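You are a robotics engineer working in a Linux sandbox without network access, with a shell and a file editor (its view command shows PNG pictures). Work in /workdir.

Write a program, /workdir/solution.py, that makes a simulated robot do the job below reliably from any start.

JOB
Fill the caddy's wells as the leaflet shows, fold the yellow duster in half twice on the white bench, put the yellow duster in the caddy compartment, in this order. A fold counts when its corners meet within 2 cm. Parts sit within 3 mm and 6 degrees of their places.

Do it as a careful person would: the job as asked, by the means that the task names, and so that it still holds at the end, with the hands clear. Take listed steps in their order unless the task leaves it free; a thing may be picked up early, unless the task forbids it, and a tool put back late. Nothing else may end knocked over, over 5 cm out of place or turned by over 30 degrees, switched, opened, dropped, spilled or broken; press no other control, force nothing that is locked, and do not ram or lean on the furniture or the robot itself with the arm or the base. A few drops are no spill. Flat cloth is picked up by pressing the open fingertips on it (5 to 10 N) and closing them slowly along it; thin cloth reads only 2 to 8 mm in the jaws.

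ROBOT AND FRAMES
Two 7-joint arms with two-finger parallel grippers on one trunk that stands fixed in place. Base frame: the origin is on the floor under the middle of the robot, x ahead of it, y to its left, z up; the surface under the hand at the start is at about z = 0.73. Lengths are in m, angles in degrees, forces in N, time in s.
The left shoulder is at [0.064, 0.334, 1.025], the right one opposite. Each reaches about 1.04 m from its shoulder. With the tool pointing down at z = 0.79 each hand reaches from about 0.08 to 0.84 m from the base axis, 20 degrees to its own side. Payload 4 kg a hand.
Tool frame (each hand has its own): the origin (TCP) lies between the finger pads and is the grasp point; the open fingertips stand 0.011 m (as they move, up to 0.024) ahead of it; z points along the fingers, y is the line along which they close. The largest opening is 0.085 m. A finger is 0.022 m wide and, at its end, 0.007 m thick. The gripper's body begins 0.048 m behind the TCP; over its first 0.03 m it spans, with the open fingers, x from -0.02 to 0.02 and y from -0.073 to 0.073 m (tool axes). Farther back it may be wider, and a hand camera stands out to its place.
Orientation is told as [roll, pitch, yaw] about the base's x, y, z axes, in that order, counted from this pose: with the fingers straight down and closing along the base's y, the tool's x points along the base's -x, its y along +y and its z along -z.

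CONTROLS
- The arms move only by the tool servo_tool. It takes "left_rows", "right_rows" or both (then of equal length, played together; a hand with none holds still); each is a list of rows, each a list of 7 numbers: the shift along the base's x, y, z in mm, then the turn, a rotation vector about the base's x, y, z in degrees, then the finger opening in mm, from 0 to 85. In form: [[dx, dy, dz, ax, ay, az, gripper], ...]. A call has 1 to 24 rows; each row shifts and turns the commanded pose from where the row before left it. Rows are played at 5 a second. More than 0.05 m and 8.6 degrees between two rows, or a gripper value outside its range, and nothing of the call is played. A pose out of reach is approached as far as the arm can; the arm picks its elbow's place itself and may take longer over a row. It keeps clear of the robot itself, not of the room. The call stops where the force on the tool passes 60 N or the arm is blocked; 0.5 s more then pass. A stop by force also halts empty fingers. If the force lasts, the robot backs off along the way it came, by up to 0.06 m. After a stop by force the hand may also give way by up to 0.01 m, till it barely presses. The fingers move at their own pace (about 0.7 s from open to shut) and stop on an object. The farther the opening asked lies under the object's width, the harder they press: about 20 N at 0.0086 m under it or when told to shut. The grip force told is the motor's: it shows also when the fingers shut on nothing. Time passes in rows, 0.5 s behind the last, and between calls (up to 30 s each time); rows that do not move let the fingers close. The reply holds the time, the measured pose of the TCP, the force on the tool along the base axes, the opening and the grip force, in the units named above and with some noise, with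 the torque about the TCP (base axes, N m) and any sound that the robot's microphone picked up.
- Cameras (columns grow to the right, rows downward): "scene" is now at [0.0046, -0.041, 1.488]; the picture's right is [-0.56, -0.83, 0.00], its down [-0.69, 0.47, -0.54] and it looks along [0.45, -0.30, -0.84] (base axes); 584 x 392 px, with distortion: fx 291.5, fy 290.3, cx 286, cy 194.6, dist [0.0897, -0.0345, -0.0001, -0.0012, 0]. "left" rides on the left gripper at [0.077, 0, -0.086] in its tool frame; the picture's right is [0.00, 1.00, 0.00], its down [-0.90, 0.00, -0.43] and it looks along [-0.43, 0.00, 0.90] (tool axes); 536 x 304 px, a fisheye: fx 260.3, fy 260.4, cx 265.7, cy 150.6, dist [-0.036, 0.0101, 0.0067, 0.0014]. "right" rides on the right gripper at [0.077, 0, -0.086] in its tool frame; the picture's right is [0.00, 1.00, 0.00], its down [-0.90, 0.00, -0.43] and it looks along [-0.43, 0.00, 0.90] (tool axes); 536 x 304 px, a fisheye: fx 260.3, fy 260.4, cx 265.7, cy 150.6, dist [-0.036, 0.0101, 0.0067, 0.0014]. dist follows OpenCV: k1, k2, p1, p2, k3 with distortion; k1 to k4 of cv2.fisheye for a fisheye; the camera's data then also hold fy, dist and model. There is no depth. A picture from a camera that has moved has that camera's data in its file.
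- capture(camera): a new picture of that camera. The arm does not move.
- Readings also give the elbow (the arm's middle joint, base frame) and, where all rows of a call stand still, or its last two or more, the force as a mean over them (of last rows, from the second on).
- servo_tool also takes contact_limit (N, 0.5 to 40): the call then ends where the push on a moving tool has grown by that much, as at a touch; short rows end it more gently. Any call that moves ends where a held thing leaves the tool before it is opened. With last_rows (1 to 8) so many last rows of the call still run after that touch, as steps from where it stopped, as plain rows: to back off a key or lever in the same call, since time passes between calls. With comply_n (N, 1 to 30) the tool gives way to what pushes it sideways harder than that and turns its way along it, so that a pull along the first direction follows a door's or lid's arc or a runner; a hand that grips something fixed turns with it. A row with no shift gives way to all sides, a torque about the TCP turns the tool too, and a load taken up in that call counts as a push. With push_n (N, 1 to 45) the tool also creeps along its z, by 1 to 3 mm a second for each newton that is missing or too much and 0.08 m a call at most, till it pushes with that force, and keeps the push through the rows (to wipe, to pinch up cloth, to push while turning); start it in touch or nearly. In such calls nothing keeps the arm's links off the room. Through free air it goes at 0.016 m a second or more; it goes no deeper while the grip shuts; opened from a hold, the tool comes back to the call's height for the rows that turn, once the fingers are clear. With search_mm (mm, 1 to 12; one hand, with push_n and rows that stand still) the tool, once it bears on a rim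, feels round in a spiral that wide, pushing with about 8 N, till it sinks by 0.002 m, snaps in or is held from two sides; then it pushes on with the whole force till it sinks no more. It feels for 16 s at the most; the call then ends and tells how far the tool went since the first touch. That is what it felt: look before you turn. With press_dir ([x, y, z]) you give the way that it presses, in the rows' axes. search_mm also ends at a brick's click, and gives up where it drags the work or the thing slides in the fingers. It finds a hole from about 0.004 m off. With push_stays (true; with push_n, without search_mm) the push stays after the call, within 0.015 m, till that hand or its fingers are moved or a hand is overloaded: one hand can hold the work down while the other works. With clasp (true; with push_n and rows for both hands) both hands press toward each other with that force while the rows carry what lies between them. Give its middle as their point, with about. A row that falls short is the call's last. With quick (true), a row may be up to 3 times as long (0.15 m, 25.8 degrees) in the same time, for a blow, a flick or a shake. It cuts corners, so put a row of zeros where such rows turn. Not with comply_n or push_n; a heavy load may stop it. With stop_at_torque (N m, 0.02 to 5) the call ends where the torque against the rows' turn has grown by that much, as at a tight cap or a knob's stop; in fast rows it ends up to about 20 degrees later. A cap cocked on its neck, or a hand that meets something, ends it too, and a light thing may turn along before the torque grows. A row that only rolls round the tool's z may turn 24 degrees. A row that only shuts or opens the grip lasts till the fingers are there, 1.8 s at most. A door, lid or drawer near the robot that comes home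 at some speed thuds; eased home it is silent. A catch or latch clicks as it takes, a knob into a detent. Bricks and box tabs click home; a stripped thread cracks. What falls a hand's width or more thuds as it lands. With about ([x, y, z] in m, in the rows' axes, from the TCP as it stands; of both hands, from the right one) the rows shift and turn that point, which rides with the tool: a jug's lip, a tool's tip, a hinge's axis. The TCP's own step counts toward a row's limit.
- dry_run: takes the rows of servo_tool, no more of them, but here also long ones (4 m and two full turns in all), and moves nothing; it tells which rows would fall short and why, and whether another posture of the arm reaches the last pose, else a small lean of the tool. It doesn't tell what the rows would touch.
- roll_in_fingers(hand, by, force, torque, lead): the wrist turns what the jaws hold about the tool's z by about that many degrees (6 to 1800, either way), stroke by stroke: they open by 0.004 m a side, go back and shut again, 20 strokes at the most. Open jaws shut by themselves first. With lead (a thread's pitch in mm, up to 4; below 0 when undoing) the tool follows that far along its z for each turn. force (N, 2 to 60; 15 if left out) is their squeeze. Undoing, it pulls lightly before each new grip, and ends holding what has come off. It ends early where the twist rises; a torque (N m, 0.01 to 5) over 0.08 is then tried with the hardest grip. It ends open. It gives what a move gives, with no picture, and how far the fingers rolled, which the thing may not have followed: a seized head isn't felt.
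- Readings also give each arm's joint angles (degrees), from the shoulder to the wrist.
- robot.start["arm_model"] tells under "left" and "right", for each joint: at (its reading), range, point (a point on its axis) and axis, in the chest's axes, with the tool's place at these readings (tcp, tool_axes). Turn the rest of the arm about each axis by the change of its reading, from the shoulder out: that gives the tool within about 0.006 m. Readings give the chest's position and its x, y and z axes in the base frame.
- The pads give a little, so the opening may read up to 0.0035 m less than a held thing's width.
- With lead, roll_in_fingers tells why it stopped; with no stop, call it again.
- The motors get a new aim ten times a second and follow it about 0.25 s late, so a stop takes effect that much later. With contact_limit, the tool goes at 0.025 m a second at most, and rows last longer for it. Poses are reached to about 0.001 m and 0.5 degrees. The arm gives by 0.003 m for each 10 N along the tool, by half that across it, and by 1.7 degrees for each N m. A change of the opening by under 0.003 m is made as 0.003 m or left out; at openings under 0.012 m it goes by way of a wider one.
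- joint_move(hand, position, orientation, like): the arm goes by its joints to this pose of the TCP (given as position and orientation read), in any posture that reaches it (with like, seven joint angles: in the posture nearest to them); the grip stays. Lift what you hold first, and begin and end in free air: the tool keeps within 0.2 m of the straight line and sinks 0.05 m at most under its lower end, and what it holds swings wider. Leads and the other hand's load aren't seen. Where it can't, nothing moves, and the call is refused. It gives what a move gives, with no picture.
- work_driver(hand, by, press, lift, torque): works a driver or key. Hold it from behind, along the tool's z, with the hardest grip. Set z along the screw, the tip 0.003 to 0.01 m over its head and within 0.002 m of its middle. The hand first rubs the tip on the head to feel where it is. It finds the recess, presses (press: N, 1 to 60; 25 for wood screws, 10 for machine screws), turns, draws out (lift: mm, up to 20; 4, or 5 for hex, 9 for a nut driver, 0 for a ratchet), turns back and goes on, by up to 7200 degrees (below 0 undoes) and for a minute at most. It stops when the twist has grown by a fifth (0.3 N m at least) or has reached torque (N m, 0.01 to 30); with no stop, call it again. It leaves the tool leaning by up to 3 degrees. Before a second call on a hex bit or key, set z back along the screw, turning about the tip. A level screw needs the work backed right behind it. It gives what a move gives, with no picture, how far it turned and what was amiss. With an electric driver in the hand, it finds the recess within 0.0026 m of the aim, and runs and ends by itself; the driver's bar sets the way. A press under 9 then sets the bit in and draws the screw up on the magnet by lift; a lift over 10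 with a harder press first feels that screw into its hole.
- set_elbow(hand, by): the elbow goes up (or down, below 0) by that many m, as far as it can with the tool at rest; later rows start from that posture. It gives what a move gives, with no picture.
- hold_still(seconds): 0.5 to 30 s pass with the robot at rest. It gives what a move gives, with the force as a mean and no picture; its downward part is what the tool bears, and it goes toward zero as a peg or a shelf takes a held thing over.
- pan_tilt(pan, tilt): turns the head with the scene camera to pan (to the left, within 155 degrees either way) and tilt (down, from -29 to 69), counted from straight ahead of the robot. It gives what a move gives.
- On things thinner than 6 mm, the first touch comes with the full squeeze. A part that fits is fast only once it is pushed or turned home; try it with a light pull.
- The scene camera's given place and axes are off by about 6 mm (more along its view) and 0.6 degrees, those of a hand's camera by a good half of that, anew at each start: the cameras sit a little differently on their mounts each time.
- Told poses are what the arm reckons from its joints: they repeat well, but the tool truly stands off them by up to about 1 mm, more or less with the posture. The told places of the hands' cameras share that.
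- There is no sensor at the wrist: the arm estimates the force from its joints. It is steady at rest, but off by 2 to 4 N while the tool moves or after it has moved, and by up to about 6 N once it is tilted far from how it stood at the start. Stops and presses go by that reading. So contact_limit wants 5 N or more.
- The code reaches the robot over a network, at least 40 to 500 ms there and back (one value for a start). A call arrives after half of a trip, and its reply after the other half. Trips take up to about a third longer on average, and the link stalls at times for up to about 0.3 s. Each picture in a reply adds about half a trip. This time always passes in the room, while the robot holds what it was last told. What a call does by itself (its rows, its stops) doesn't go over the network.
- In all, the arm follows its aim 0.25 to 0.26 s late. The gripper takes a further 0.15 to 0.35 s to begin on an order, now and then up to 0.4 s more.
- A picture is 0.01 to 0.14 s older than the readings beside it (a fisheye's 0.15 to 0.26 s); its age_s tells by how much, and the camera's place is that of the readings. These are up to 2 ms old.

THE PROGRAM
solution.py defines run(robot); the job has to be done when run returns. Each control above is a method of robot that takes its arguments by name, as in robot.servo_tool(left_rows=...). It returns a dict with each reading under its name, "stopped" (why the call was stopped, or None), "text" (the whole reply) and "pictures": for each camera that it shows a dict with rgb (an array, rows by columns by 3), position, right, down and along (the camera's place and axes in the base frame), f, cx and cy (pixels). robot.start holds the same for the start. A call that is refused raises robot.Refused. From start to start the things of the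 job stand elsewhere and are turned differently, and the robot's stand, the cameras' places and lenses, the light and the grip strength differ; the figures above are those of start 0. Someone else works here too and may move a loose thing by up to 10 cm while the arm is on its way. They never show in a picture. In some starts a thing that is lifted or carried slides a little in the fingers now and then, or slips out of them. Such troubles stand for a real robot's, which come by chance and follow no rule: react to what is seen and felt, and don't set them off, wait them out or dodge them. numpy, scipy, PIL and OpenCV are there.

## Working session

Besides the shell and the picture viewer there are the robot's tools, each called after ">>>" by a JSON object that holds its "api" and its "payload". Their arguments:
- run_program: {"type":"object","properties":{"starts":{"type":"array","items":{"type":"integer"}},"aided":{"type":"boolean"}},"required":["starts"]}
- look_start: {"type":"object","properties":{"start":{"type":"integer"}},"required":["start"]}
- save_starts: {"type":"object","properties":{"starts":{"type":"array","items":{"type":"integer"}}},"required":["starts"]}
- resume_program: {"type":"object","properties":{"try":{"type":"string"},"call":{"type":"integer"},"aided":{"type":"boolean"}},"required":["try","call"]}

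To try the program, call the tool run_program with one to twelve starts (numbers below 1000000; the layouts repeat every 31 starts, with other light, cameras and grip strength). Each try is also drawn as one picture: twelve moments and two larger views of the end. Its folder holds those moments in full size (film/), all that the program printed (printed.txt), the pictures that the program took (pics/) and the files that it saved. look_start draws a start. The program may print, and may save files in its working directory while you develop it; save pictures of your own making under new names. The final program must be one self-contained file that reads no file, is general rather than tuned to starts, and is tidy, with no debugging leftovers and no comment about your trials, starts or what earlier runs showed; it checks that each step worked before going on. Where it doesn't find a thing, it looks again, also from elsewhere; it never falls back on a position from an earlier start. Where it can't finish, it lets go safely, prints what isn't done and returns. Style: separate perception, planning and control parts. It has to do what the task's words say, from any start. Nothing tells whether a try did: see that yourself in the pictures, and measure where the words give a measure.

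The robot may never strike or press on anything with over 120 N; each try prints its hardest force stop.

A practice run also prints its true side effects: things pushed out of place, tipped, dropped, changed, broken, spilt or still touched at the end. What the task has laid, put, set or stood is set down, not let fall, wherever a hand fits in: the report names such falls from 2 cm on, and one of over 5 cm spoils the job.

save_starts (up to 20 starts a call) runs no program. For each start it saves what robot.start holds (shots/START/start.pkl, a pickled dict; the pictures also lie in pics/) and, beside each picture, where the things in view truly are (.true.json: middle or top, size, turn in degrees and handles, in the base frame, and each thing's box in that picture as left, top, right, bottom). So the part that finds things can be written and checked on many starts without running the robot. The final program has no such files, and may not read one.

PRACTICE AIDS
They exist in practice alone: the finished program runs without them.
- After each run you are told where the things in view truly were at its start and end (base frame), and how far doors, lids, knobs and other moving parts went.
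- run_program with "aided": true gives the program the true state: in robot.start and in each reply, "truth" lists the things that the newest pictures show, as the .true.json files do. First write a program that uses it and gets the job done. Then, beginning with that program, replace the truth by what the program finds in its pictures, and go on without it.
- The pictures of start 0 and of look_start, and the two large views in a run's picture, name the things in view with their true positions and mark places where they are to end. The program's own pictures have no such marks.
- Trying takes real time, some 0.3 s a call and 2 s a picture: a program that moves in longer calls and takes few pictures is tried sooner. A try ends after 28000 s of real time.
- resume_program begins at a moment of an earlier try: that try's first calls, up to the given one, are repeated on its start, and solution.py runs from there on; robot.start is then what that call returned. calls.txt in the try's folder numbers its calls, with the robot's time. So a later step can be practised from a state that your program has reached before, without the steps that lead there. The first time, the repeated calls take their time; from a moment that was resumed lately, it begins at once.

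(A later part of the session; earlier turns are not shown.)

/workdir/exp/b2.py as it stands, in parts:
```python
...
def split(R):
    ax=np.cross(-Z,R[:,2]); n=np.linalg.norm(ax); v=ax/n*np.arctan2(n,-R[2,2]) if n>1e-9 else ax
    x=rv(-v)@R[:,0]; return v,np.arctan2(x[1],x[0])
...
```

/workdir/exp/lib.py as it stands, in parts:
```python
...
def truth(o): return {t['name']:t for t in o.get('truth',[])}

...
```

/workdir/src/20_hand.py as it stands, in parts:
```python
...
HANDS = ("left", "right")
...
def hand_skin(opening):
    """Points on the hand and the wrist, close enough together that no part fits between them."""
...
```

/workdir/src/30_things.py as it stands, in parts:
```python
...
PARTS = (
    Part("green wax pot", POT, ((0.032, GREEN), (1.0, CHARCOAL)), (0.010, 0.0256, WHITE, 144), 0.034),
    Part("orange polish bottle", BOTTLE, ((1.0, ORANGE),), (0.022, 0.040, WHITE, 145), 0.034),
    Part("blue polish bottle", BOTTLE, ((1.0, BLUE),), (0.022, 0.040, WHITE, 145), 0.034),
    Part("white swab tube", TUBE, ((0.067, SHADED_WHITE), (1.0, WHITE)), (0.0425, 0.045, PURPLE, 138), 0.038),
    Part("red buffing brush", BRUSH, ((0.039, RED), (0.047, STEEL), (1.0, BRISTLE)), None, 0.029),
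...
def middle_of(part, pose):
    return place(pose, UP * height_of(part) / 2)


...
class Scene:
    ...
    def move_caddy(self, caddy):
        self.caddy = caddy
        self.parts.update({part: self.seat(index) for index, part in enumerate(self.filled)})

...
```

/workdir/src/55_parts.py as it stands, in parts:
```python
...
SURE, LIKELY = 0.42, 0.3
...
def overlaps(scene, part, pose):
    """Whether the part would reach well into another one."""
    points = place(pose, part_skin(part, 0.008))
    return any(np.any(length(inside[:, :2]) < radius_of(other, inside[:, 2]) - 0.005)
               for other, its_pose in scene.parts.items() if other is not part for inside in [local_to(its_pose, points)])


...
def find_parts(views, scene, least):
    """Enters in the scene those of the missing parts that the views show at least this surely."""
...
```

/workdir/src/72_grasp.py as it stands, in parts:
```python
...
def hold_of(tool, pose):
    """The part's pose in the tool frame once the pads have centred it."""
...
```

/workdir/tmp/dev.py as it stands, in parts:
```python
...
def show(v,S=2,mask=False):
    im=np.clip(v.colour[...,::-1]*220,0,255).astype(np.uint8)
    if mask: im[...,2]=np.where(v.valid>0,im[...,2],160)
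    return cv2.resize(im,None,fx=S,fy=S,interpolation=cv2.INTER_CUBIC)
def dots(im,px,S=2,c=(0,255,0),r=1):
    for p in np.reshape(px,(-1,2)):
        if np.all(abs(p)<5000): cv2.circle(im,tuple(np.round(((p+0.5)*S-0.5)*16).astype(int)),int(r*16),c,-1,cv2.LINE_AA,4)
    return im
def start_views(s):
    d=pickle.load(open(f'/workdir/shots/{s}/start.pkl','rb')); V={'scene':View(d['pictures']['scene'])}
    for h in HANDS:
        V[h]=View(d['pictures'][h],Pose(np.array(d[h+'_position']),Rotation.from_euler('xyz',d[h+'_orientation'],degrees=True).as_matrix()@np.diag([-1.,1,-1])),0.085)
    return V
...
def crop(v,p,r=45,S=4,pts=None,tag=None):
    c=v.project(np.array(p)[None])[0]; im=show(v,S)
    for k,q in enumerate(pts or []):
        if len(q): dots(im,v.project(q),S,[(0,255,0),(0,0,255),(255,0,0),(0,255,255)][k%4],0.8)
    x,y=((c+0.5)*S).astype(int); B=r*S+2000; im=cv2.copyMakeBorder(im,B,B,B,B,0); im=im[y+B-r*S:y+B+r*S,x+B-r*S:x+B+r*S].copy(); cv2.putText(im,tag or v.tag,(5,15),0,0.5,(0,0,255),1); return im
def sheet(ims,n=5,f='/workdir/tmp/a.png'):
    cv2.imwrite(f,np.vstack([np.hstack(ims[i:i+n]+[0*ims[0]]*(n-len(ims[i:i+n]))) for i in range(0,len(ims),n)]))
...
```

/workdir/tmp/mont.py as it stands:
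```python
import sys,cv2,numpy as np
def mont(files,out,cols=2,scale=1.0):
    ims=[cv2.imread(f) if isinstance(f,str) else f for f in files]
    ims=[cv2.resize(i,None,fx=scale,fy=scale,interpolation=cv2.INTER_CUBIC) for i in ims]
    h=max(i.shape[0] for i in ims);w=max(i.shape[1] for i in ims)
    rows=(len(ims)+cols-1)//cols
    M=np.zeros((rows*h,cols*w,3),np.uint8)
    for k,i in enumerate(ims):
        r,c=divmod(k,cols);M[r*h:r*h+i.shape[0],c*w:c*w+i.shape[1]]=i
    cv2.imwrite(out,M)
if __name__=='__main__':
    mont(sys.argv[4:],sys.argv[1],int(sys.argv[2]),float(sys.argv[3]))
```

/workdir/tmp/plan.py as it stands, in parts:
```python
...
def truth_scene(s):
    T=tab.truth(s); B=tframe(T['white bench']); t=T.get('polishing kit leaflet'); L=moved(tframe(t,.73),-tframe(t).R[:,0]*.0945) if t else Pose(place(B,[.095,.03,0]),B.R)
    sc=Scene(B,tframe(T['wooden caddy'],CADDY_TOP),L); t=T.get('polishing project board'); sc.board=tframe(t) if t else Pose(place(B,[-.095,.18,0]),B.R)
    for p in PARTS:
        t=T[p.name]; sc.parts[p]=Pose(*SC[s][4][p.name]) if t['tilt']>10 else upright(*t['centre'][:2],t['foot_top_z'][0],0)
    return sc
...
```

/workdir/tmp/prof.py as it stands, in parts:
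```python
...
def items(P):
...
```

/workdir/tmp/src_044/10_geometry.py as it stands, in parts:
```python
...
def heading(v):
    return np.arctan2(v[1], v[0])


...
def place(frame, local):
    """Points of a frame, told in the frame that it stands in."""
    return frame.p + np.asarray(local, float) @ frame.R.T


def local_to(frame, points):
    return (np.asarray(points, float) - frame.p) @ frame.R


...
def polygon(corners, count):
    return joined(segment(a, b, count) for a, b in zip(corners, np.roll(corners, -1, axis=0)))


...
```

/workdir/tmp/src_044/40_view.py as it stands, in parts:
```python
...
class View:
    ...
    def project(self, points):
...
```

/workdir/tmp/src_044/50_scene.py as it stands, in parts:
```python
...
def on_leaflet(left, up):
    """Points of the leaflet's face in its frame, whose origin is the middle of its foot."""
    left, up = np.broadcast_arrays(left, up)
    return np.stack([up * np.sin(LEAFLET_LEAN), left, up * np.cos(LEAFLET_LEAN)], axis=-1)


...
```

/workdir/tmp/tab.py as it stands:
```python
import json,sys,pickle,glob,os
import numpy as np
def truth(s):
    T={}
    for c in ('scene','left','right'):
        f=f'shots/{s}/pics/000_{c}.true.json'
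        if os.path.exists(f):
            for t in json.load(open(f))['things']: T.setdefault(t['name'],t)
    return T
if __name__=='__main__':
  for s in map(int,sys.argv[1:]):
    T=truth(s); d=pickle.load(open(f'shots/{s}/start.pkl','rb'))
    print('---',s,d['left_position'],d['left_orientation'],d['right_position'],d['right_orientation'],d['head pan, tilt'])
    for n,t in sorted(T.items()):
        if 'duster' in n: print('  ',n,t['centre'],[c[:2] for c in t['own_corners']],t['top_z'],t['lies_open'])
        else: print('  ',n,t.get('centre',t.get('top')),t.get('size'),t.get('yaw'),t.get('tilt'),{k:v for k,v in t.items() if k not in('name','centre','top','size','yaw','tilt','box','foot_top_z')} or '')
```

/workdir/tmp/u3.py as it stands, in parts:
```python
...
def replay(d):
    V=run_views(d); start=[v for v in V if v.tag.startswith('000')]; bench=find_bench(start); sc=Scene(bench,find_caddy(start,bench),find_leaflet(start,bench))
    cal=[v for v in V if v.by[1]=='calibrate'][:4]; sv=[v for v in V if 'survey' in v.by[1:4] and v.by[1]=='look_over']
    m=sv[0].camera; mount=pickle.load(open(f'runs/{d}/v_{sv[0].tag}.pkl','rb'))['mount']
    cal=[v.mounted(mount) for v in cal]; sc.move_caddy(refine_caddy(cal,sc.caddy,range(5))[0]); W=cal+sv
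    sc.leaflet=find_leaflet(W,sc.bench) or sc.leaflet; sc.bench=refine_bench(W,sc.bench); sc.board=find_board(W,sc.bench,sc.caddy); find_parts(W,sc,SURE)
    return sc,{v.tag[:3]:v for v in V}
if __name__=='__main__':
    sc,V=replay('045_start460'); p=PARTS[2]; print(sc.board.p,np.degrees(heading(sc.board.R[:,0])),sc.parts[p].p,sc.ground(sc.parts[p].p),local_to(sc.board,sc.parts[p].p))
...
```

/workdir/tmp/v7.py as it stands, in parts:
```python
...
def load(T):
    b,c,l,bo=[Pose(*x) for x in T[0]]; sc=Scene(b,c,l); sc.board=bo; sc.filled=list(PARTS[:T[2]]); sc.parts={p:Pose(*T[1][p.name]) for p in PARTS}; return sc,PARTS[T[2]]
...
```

View /workdir/tmp/a.png

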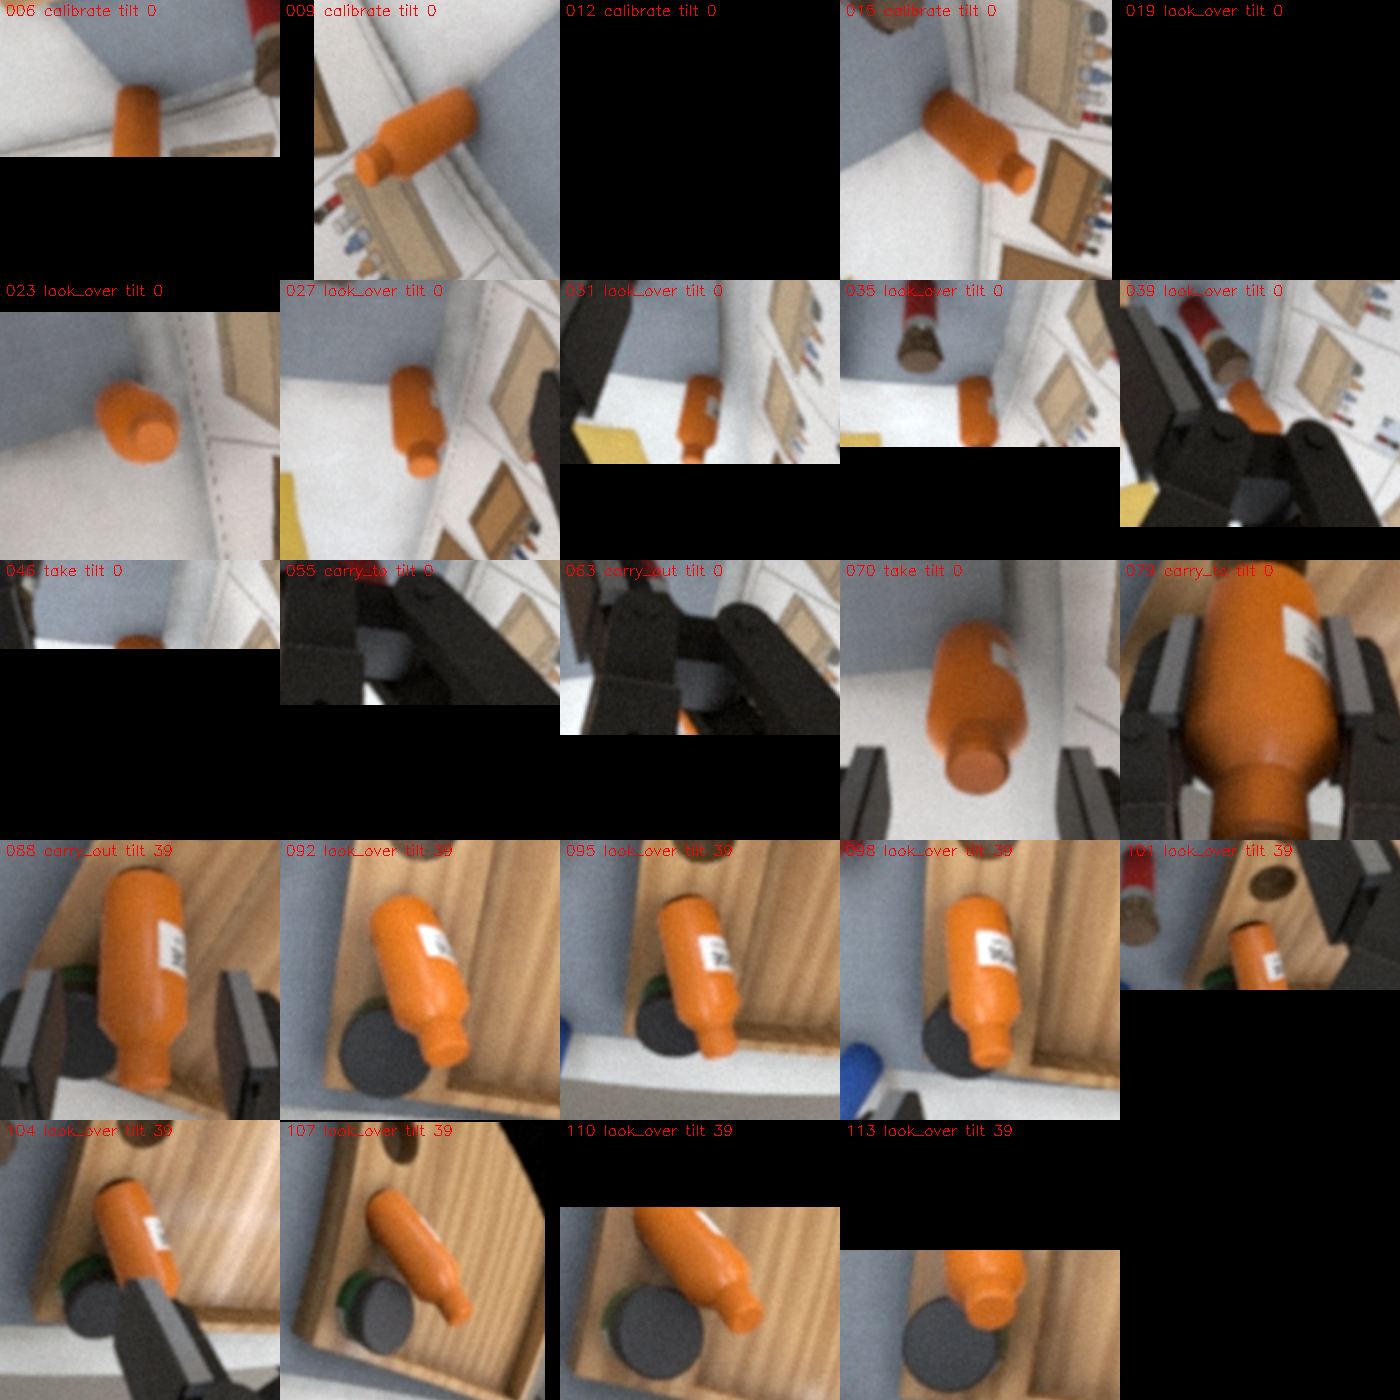

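```bash
cd /workdir && cat > tmp/w1.py <<'E'
from u3 import *
import dev
_cp=check_part; TT=[None]
def cp(views,scene,part,guess):
    r=_cp(views,scene,part,guess)
    if part is TT[1]: print('  ',np.round((middle_of(part,guess)-TT[0])*1000),round(guess.R[2,2],2),'->',np.round((middle_of(part,r[0])-TT[0])*1000),round(np.degrees(np.arccos(r[0].R[2,2]))),round(r[1],2),overlaps(scene,part,r[0]))
    return r
if __name__=='__main__':
    p=PARTS[1]; TT[:]=[np.array([0.727,0.129,0.777]),p]; dev.check_part=cp
    sc,V=replay('046_start512'); print(local_to(sc.board,TT[0]),local_to(sc.board,sc.parts[p].p))
    v=V['079']; hold=hold_of(V['070'].tool,sc.parts[p])
    sc.filled=[PARTS[0]]; sc.move_caddy(sc.caddy); del sc.parts[p]; TT[0]=np.array([0.509,0.146,0.792]); print('again')
    find_parts([V[k] for k in('092','095','098')],sc,SURE)
E
python3 tmp/w1.py; grep -h " TAKE " runs/04[456]*/log.txt | awk '{print $6}' | sort -n | head -30 | tr '\n' ' '; echo;  grep -h " SIGHT " runs/04[456]*/log.txt | awk '{print $3}' | sort -n | head -30 | tr '\n' ' '; grep -h " SIGHT " runs/04[456]*/log.txt | wc -l; grep -h " FELT " runs/04[456]*/log.txt runs/03[47]*/log.txt | tr -d '[]' | awk '$3=="{}" && $6<-3 {print $6} $3!="{}" {print "S" $7}' | tr '\n' ' '
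```

```text
   [-1. -2. -9.] 1.0 -> [-1. -1. -9.] 1 0.43 False
   [  23. -250.   -9.] 1.0 -> [  24. -249.  -11.] 2 0.0 False
   [  10. -237.   -9.] 1.0 -> [  10. -237.   -9.] 0 0.0 False
   [ 23.   5. -32.] 0.0 -> [ 23.   6. -32.] 90 0.15 False
   [ 23.   5. -32.] -0.0 -> [ 24.   6. -30.] 96 0.14 False
   [ 50. -48. -32.] 0.0 -> [ 46. -46. -27.] 91 0.05 False
   [ 50. -48. -32.] -0.0 -> [ 49. -45. -28.] 90 0.07 False
   [-236.   49.    8.] 1.0 -> [-233.   48.    4.] 13 0.04 False
   [-236.   49.   16.] 1.0 -> [-236.   50.   14.] 3 0.02 False
[ 0.1521 -0.131   0.038 ] [ 0.1507 -0.1315 -0.0091]
again
   [-10.   0.  11.] 1.0 -> [-11.   3.   5.] 3 0.19 False
   [ 20. -12.  11.] 1.0 -> [ 20. -11.  10.] 7 0.26 False
   [ -5.   0. -12.] 0.0 -> [ -5.   3. -10.] 91 0.29 True
   [ -5.   0. -12.] -0.0 -> [-2.  2. -9.] 96 0.32 True
   [-156. -112.  -32.] 0.0 -> [-168. -115.  -45.] 89 0.13 False
   [-156. -112.  -32.] -0.0 -> [-169. -117.  -48.] 91 0.15 False
   [17. -7. -7.] 1.0 -> [18. -7. -7.] 4 0.25 False
   [17. -7.  1.] 1.0 -> [19. -7.  1.] 3 0.26 False
   [-10.   0.  11.] 0.91 -> [-6. -4. 18.] 23 0.16 True
   [-10.   0.  11.] 0.91 -> [-8.  3.  1.] 23 0.3 True
   [-10.   0.  11.] 0.91 -> [-10.   1.  13.] 26 0.14 False
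   [-10.   0.  11.] 0.91 -> [-10.  -0.  10.] 22 0.1 False
   [-10.   0.  11.] 0.91 -> [-10.   1.   9.] 22 0.09 False
   [-10.   0.  11.] 0.91 -> [-11.   4.  12.] 25 0.12 False
   [-10.   0.  11.] 0.91 -> [-10.   1.  15.] 25 0.22 False
   [-10.   0.  11.] 0.91 -> [-11.  -1.  15.] 21 0.14 True
   [-10.   0.  11.] 0.64 -> [-11.   2.   5.] 50 0.1 True
   [-10.   0.  11.] 0.64 -> [-8.  1. 15.] 49 0.2 True
   [-10.   0.  11.] 0.64 -> [-14.   0.   7.] 53 0.14 False
   [-10.   0.  11.] 0.64 -> [-12.   2.   8.] 49 0.08 False
   [-10.   0.  11.] 0.64 -> [-11.   1.   4.] 51 0.09 False
   [-10.   0.  11.] 0.64 -> [-6. -1. 18.] 48 0.15 False
   [-10.   0.  11.] 0.64 -> [-9.  1. 10.] 52 0.12 False
   [-10.   0.  11.] 0.64 -> [-9. -3. 14.] 45 0.09 True
0.05 0.1 0.12 0.12 0.13 0.14 0.14 0.14 0.14 0.15 0.16 0.18 0.23 0.26 0.34 0.34 0.34 0.38 0.39 0.43 0.43 0.45 0.45 0.45 0.46 0.46 0.46 0.46 0.46 0.46 
0.39 0.42 0.43 0.43 0.44 0.46 0.47 0.49 0.49 0.5 0.5 0.51 0.51 0.51 0.52 0.53 0.53 0.53 0.54 0.54 0.55 0.55 0.55 0.55 0.55 0.56 0.56 0.56 0.57 0.57 201
-8.4667 -8.9916 -12.2615 S0.6451 -4.2103 -10.4616 S0.1385 -12.4495 S0.0524 -12.1251 S0.2733 -15.7316 S1.5105 -7.8373 -16.9684 S-0.1746 -4.416 -4.9375 -3.3402 -6.8751 -6.9467 -9.6447 S0.6521 -7.9115 -3.7394 -16.5943 S-0.0908 
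```

```bash
cd /workdir && cat > tmp/w2.py <<'E'
from u3 import *
for d in('046_start447','046_start509'):
    sc,V=replay(d); last=None
    for k,v in V.items():
        t=v.truth.get('polishing kit leaflet')
        if t and (t['centre'],t['yaw'])!=last: last=(t['centre'],t['yaw']); print(d,k,v.by[1],round(v.time),last,t.get('size'))
    print('brush in leaflet',local_to(sc.leaflet,sc.parts[PARTS[4]].p),'leaflet',sc.leaflet.p,np.degrees(heading(sc.leaflet.R[:,0])),'truth',truth_scene(13).leaflet.p)
    v=[v for v in V.values() if v.by[1]=='take'][4]; print(v.tag,local_to(sc.leaflet,v.tool.p),(sc.leaflet.R.T@v.tool.R).round(2))
    if d.endswith('447'):
        ims=[]
        for v in [v,[v for v in V.values() if v.by[1]=='look_over'][3],[v for v in V.values() if v.by[1]=='look_over'][4],V['000']]:
            ims.append(cv2.resize(dots(show(v),v.project(place(sc.leaflet,polygon(on_leaflet(np.array([-.21,.21,.21,-.21]),np.array([0,0,.3,.3])),30)[0]))),(804,456)))
        sheet(ims,2)
E
python3 tmp/w2.py; grep -h "STOP" runs/04[456]*/log.txt runs/03[47]*/log.txt | sed 's/.*hand): //' | cut -c1-60 | sort | uniq -c | sort -rn | head; grep STOP runs/046_start447/log.txt | tail -7 | cut -c1-80
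```

```text
046_start447 000 run2 0 ([0.801, 0.098, 0.863], -45.0) [0.42, 0.193, 0.265]
046_start447 144 look_over 217 ([0.802, 0.099, 0.863], -45.0) [0.42, 0.193, 0.265]
046_start447 166 look_over 258 ([0.803, 0.101, 0.863], -46.0) [0.42, 0.193, 0.265]
046_start447 188 look_over 299 ([0.805, 0.103, 0.863], -47.0) [0.42, 0.193, 0.265]
046_start447 210 carry_to 344 ([0.807, 0.105, 0.863], -47.0) [0.42, 0.193, 0.265]
brush in leaflet [0.0732 0.2505 0.    ] leaflet [0.734  0.0302 0.73  ] 45.23780555627225 truth [0.7342 0.0312 0.73  ]
135_left [0.0737 0.251  0.1048] [[-0.08  1.    0.01]
 [ 0.99  0.08 -0.1 ]
 [-0.1   0.   -0.99]]
046_start509 000 run2 0 ([0.801, 0.098, 0.863], -45.0) [0.42, 0.193, 0.265]
046_start509 148 carry_to 249 ([0.806, 0.105, 0.863], -47.0) [0.42, 0.193, 0.265]
brush in leaflet [0.0711 0.2515 0.    ] leaflet [0.737 0.03  0.73 ] 44.92605162137239 truth [0.7342 0.0312 0.73  ]
138_left [0.0719 0.2506 0.1056] [[-0.09  1.    0.01]
 [ 0.99  0.09 -0.1 ]
 [-0.1  -0.   -0.99]]
    308 the force on the tool changed by as much as was asked; the c
      8 the held thing left the tool; the commanded pose is now the 
      3 it sank and bears again, or is held from two sides; the comm
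 116.0 STOP 78 servo_tool stopped in row 12 (left hand): the force on the tool c
 148.8 STOP 100 servo_tool stopped in row 6 (left hand): the force on the tool c
 182.6 STOP 122 servo_tool stopped in row 12 (left hand): the force on the tool 
 205.9 STOP 137 servo_tool stopped in row 8 (left hand): the force on the tool c
 245.1 STOP 158 servo_tool stopped in row 10 (left hand): the force on the tool 
 285.9 STOP 180 servo_tool stopped in row 11 (left hand): the force on the tool 
 345.9 STOP 212 servo_tool stopped in row 5 (left hand): the force on the tool c
```

View /workdir/tmp/a.png

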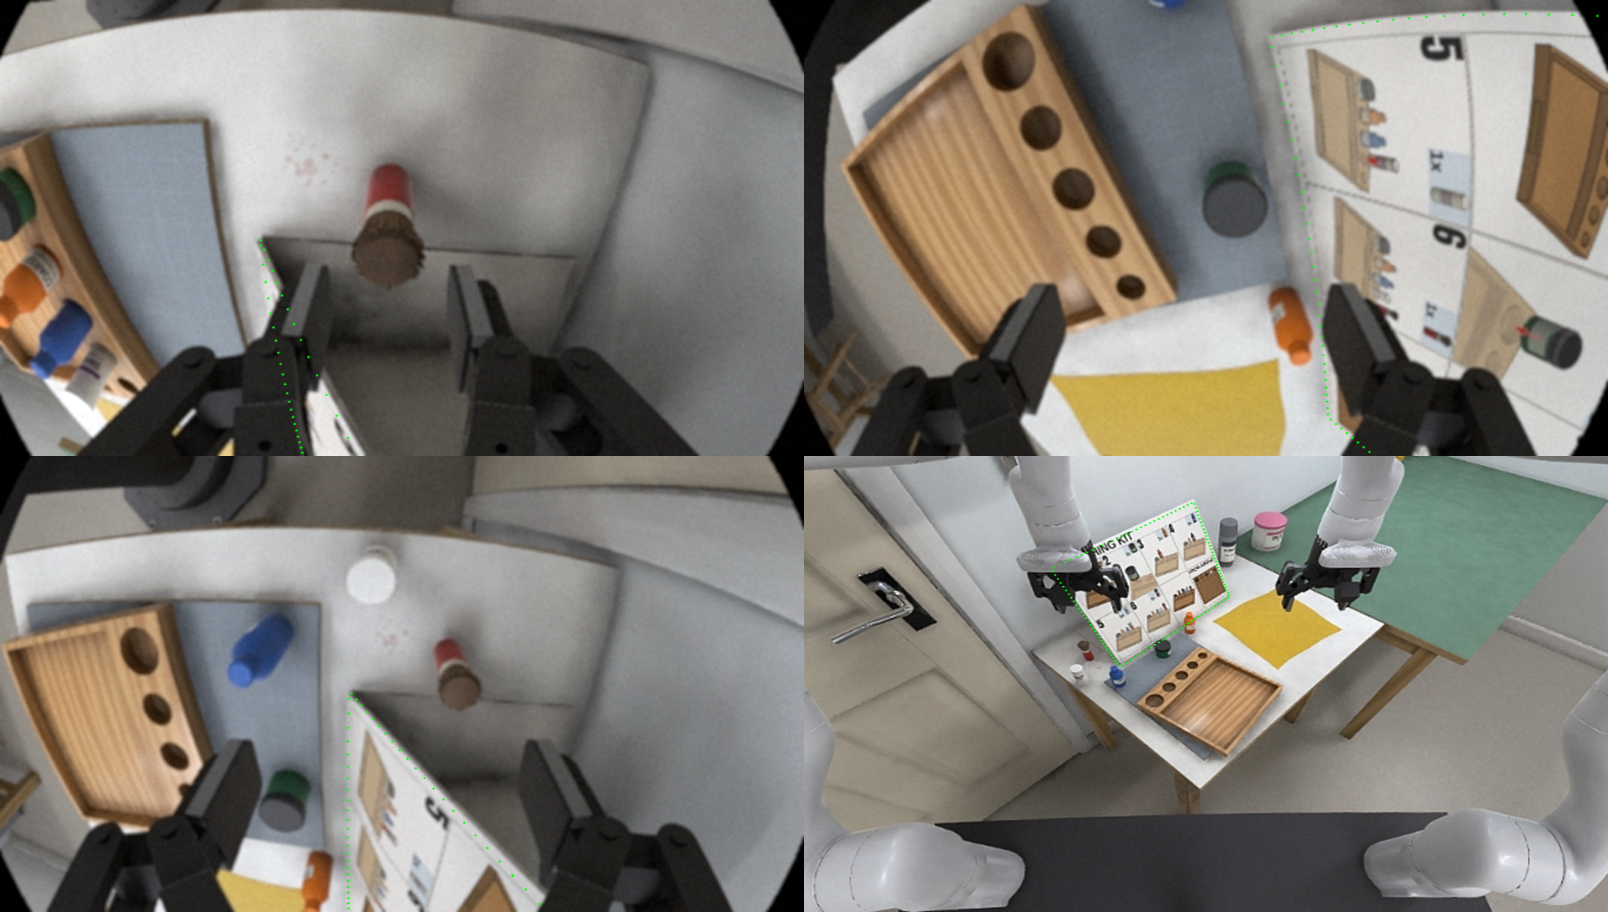

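```bash
cd /workdir && ls runs/046_start447/film runs/046_start509/film | tr '\n' ' '; cat > tmp/w3.py <<'E'
from dev import *
ims=[]
for s in (13,0,9,4):
    V=start_views(s); v=V['scene']
    for h in HANDS:
        t=V[h].tool; ims.append(crop(v,place(t,[0,0,-.15]),70,3,[place(t,hand_skin(0.085)[hand_skin(0.085)[:,2]<-0.125])],tag='%d %s'%(s,h)))
sheet(ims,4)
E
python3 tmp/w3.py
```

```text
runs/046_start447/film: 00_0s.png 01_24s.png 02_41s.png 03_65s.png 04_89s.png 05_113s.png 06_140s.png 07_167s.png 08_208s.png 09_264s.png 10_309s.png 11_364s.png  runs/046_start509/film: 00_0s.png 01_20s.png 02_37s.png 03_55s.png 04_75s.png 05_93s.png 06_113s.png 07_139s.png 08_165s.png 09_196s.png 10_235s.png 11_271s.png 
```

View /workdir/tmp/a.png

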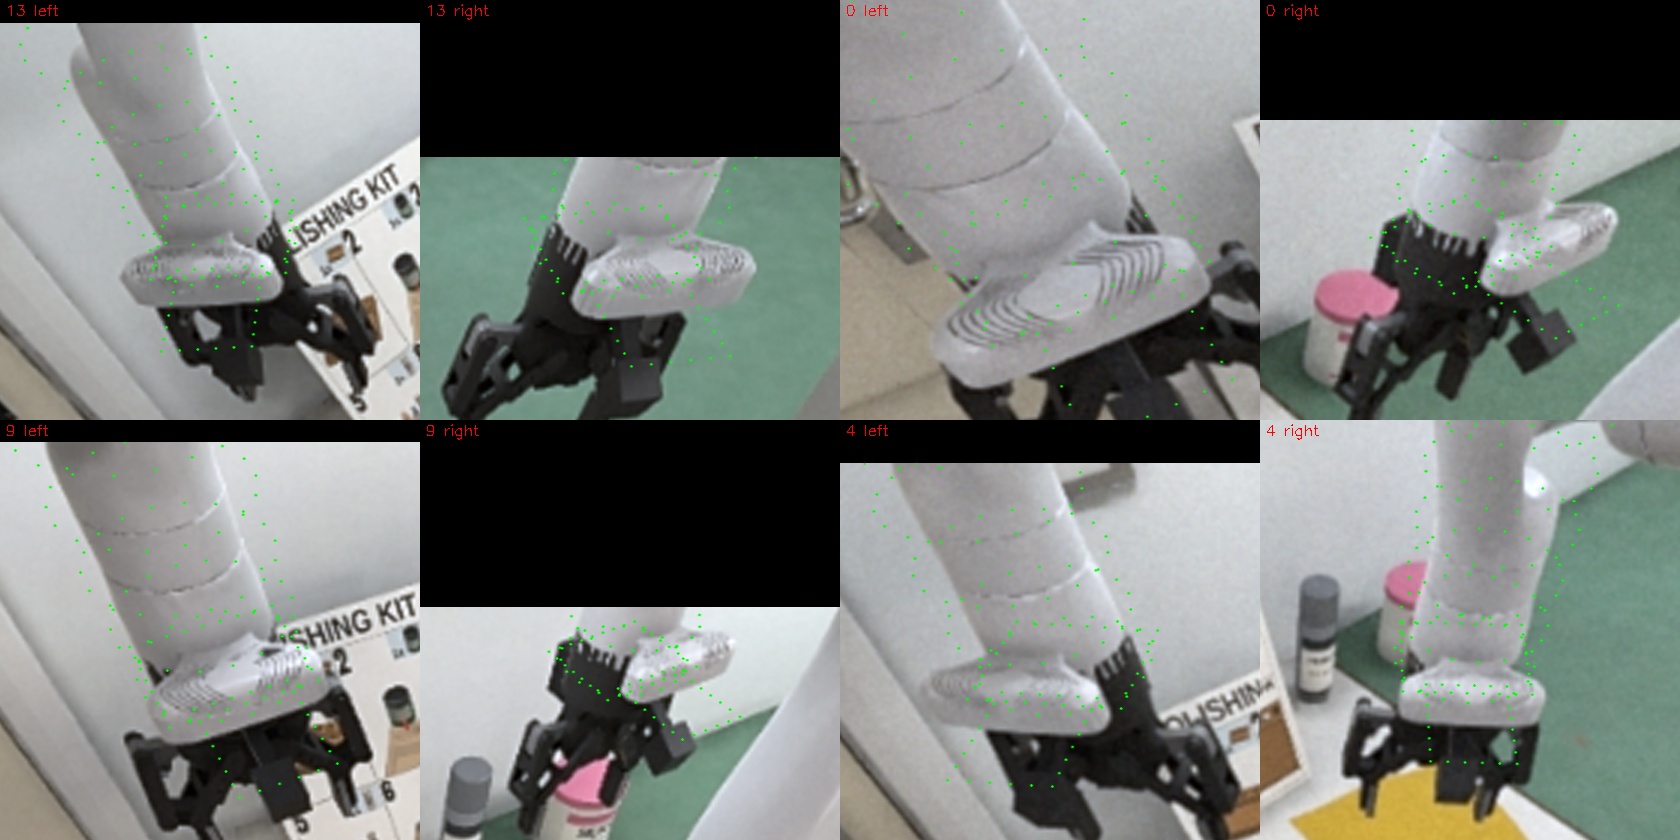

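View /workdir/runs/046_start447/film.png

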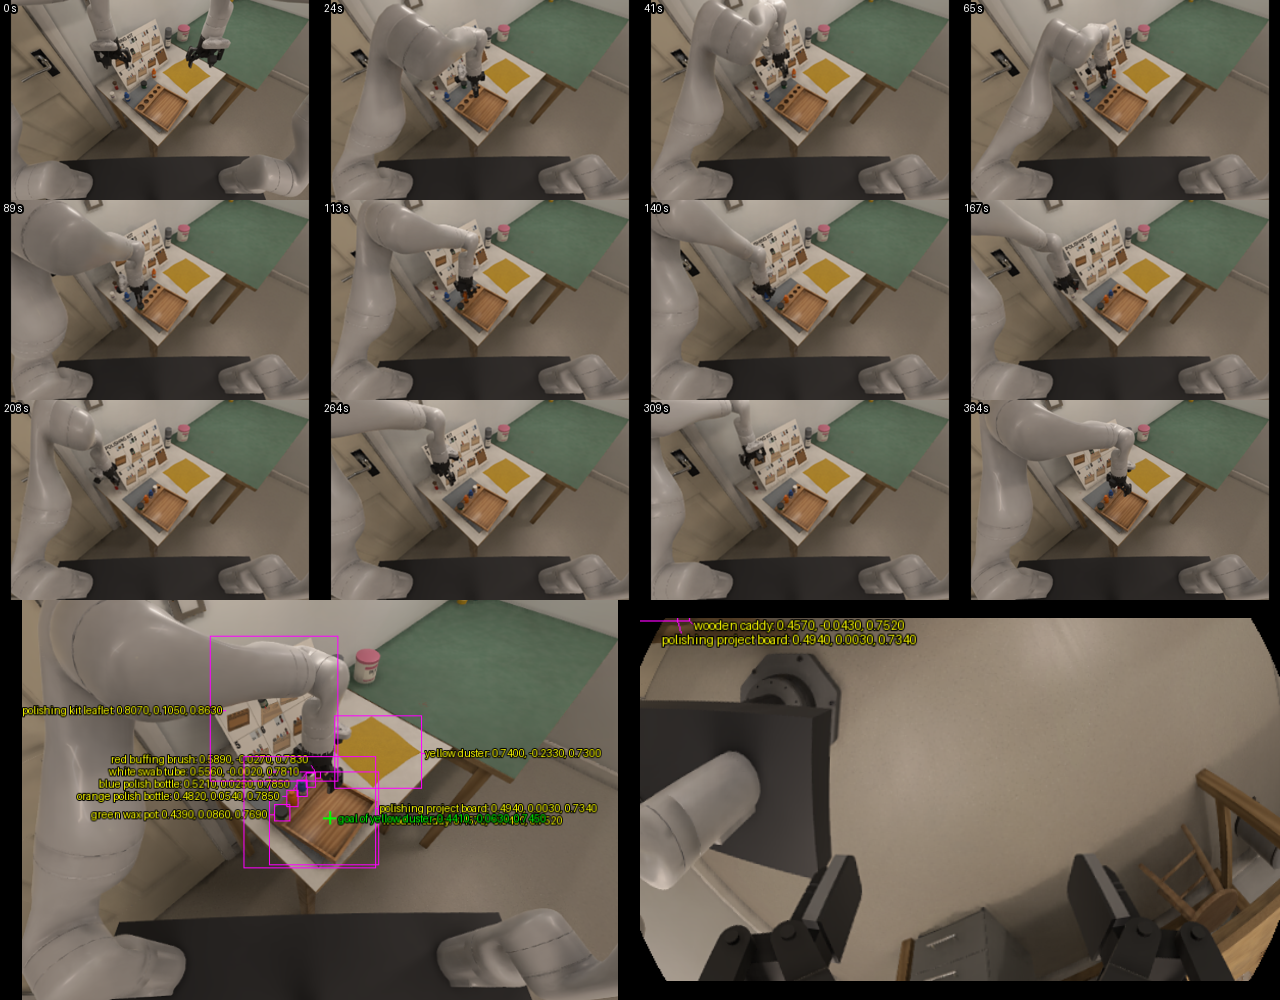

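```bash
cd /workdir && cat > tmp/w4.py <<'E'
import glob,pickle,sys,numpy as np
for d in sorted(sum([glob.glob(f'runs/{r}_start*') for r in sys.argv[1:]],[])):
    last={}; out=[]
    for f in sorted(glob.glob(d+'/v_*.pkl')):
        v=pickle.load(open(f,'rb'))
        for t in v['truth'] or []:
            n=t['name']
            if any(w in n for w in('leaflet','wooden caddy','board','primer','silicone')):
                c=np.array(t['centre'])
                if n in last and np.linalg.norm(c-last[n])>0.0025: out.append((n.split()[-1],f.split('v_')[-1][:3],v['by'][1],round(np.linalg.norm(c-last[n])*1000))); last[n]=c
                last.setdefault(n,c)
    if out: print(d,int(d.split('start')[1])%31,out)
E
python3 tmp/w4.py 026 034 037 044 045 046
```

```text
runs/026_start3 3 [('caddy', '072', 'check_put', 3)]
runs/037_start156 1 [('caddy', '119', 'carry_to', 6)]
runs/044_start376 4 [('caddy', '176', 'carry_to', 31)]
runs/045_start447 13 [('leaflet', '278', 'look_over', 9)]
runs/046_start447 13 [('leaflet', '166', 'look_over', 4), ('leaflet', '188', 'look_over', 3), ('leaflet', '210', 'carry_to', 3)]
runs/046_start509 13 [('leaflet', '148', 'carry_to', 9)]
```

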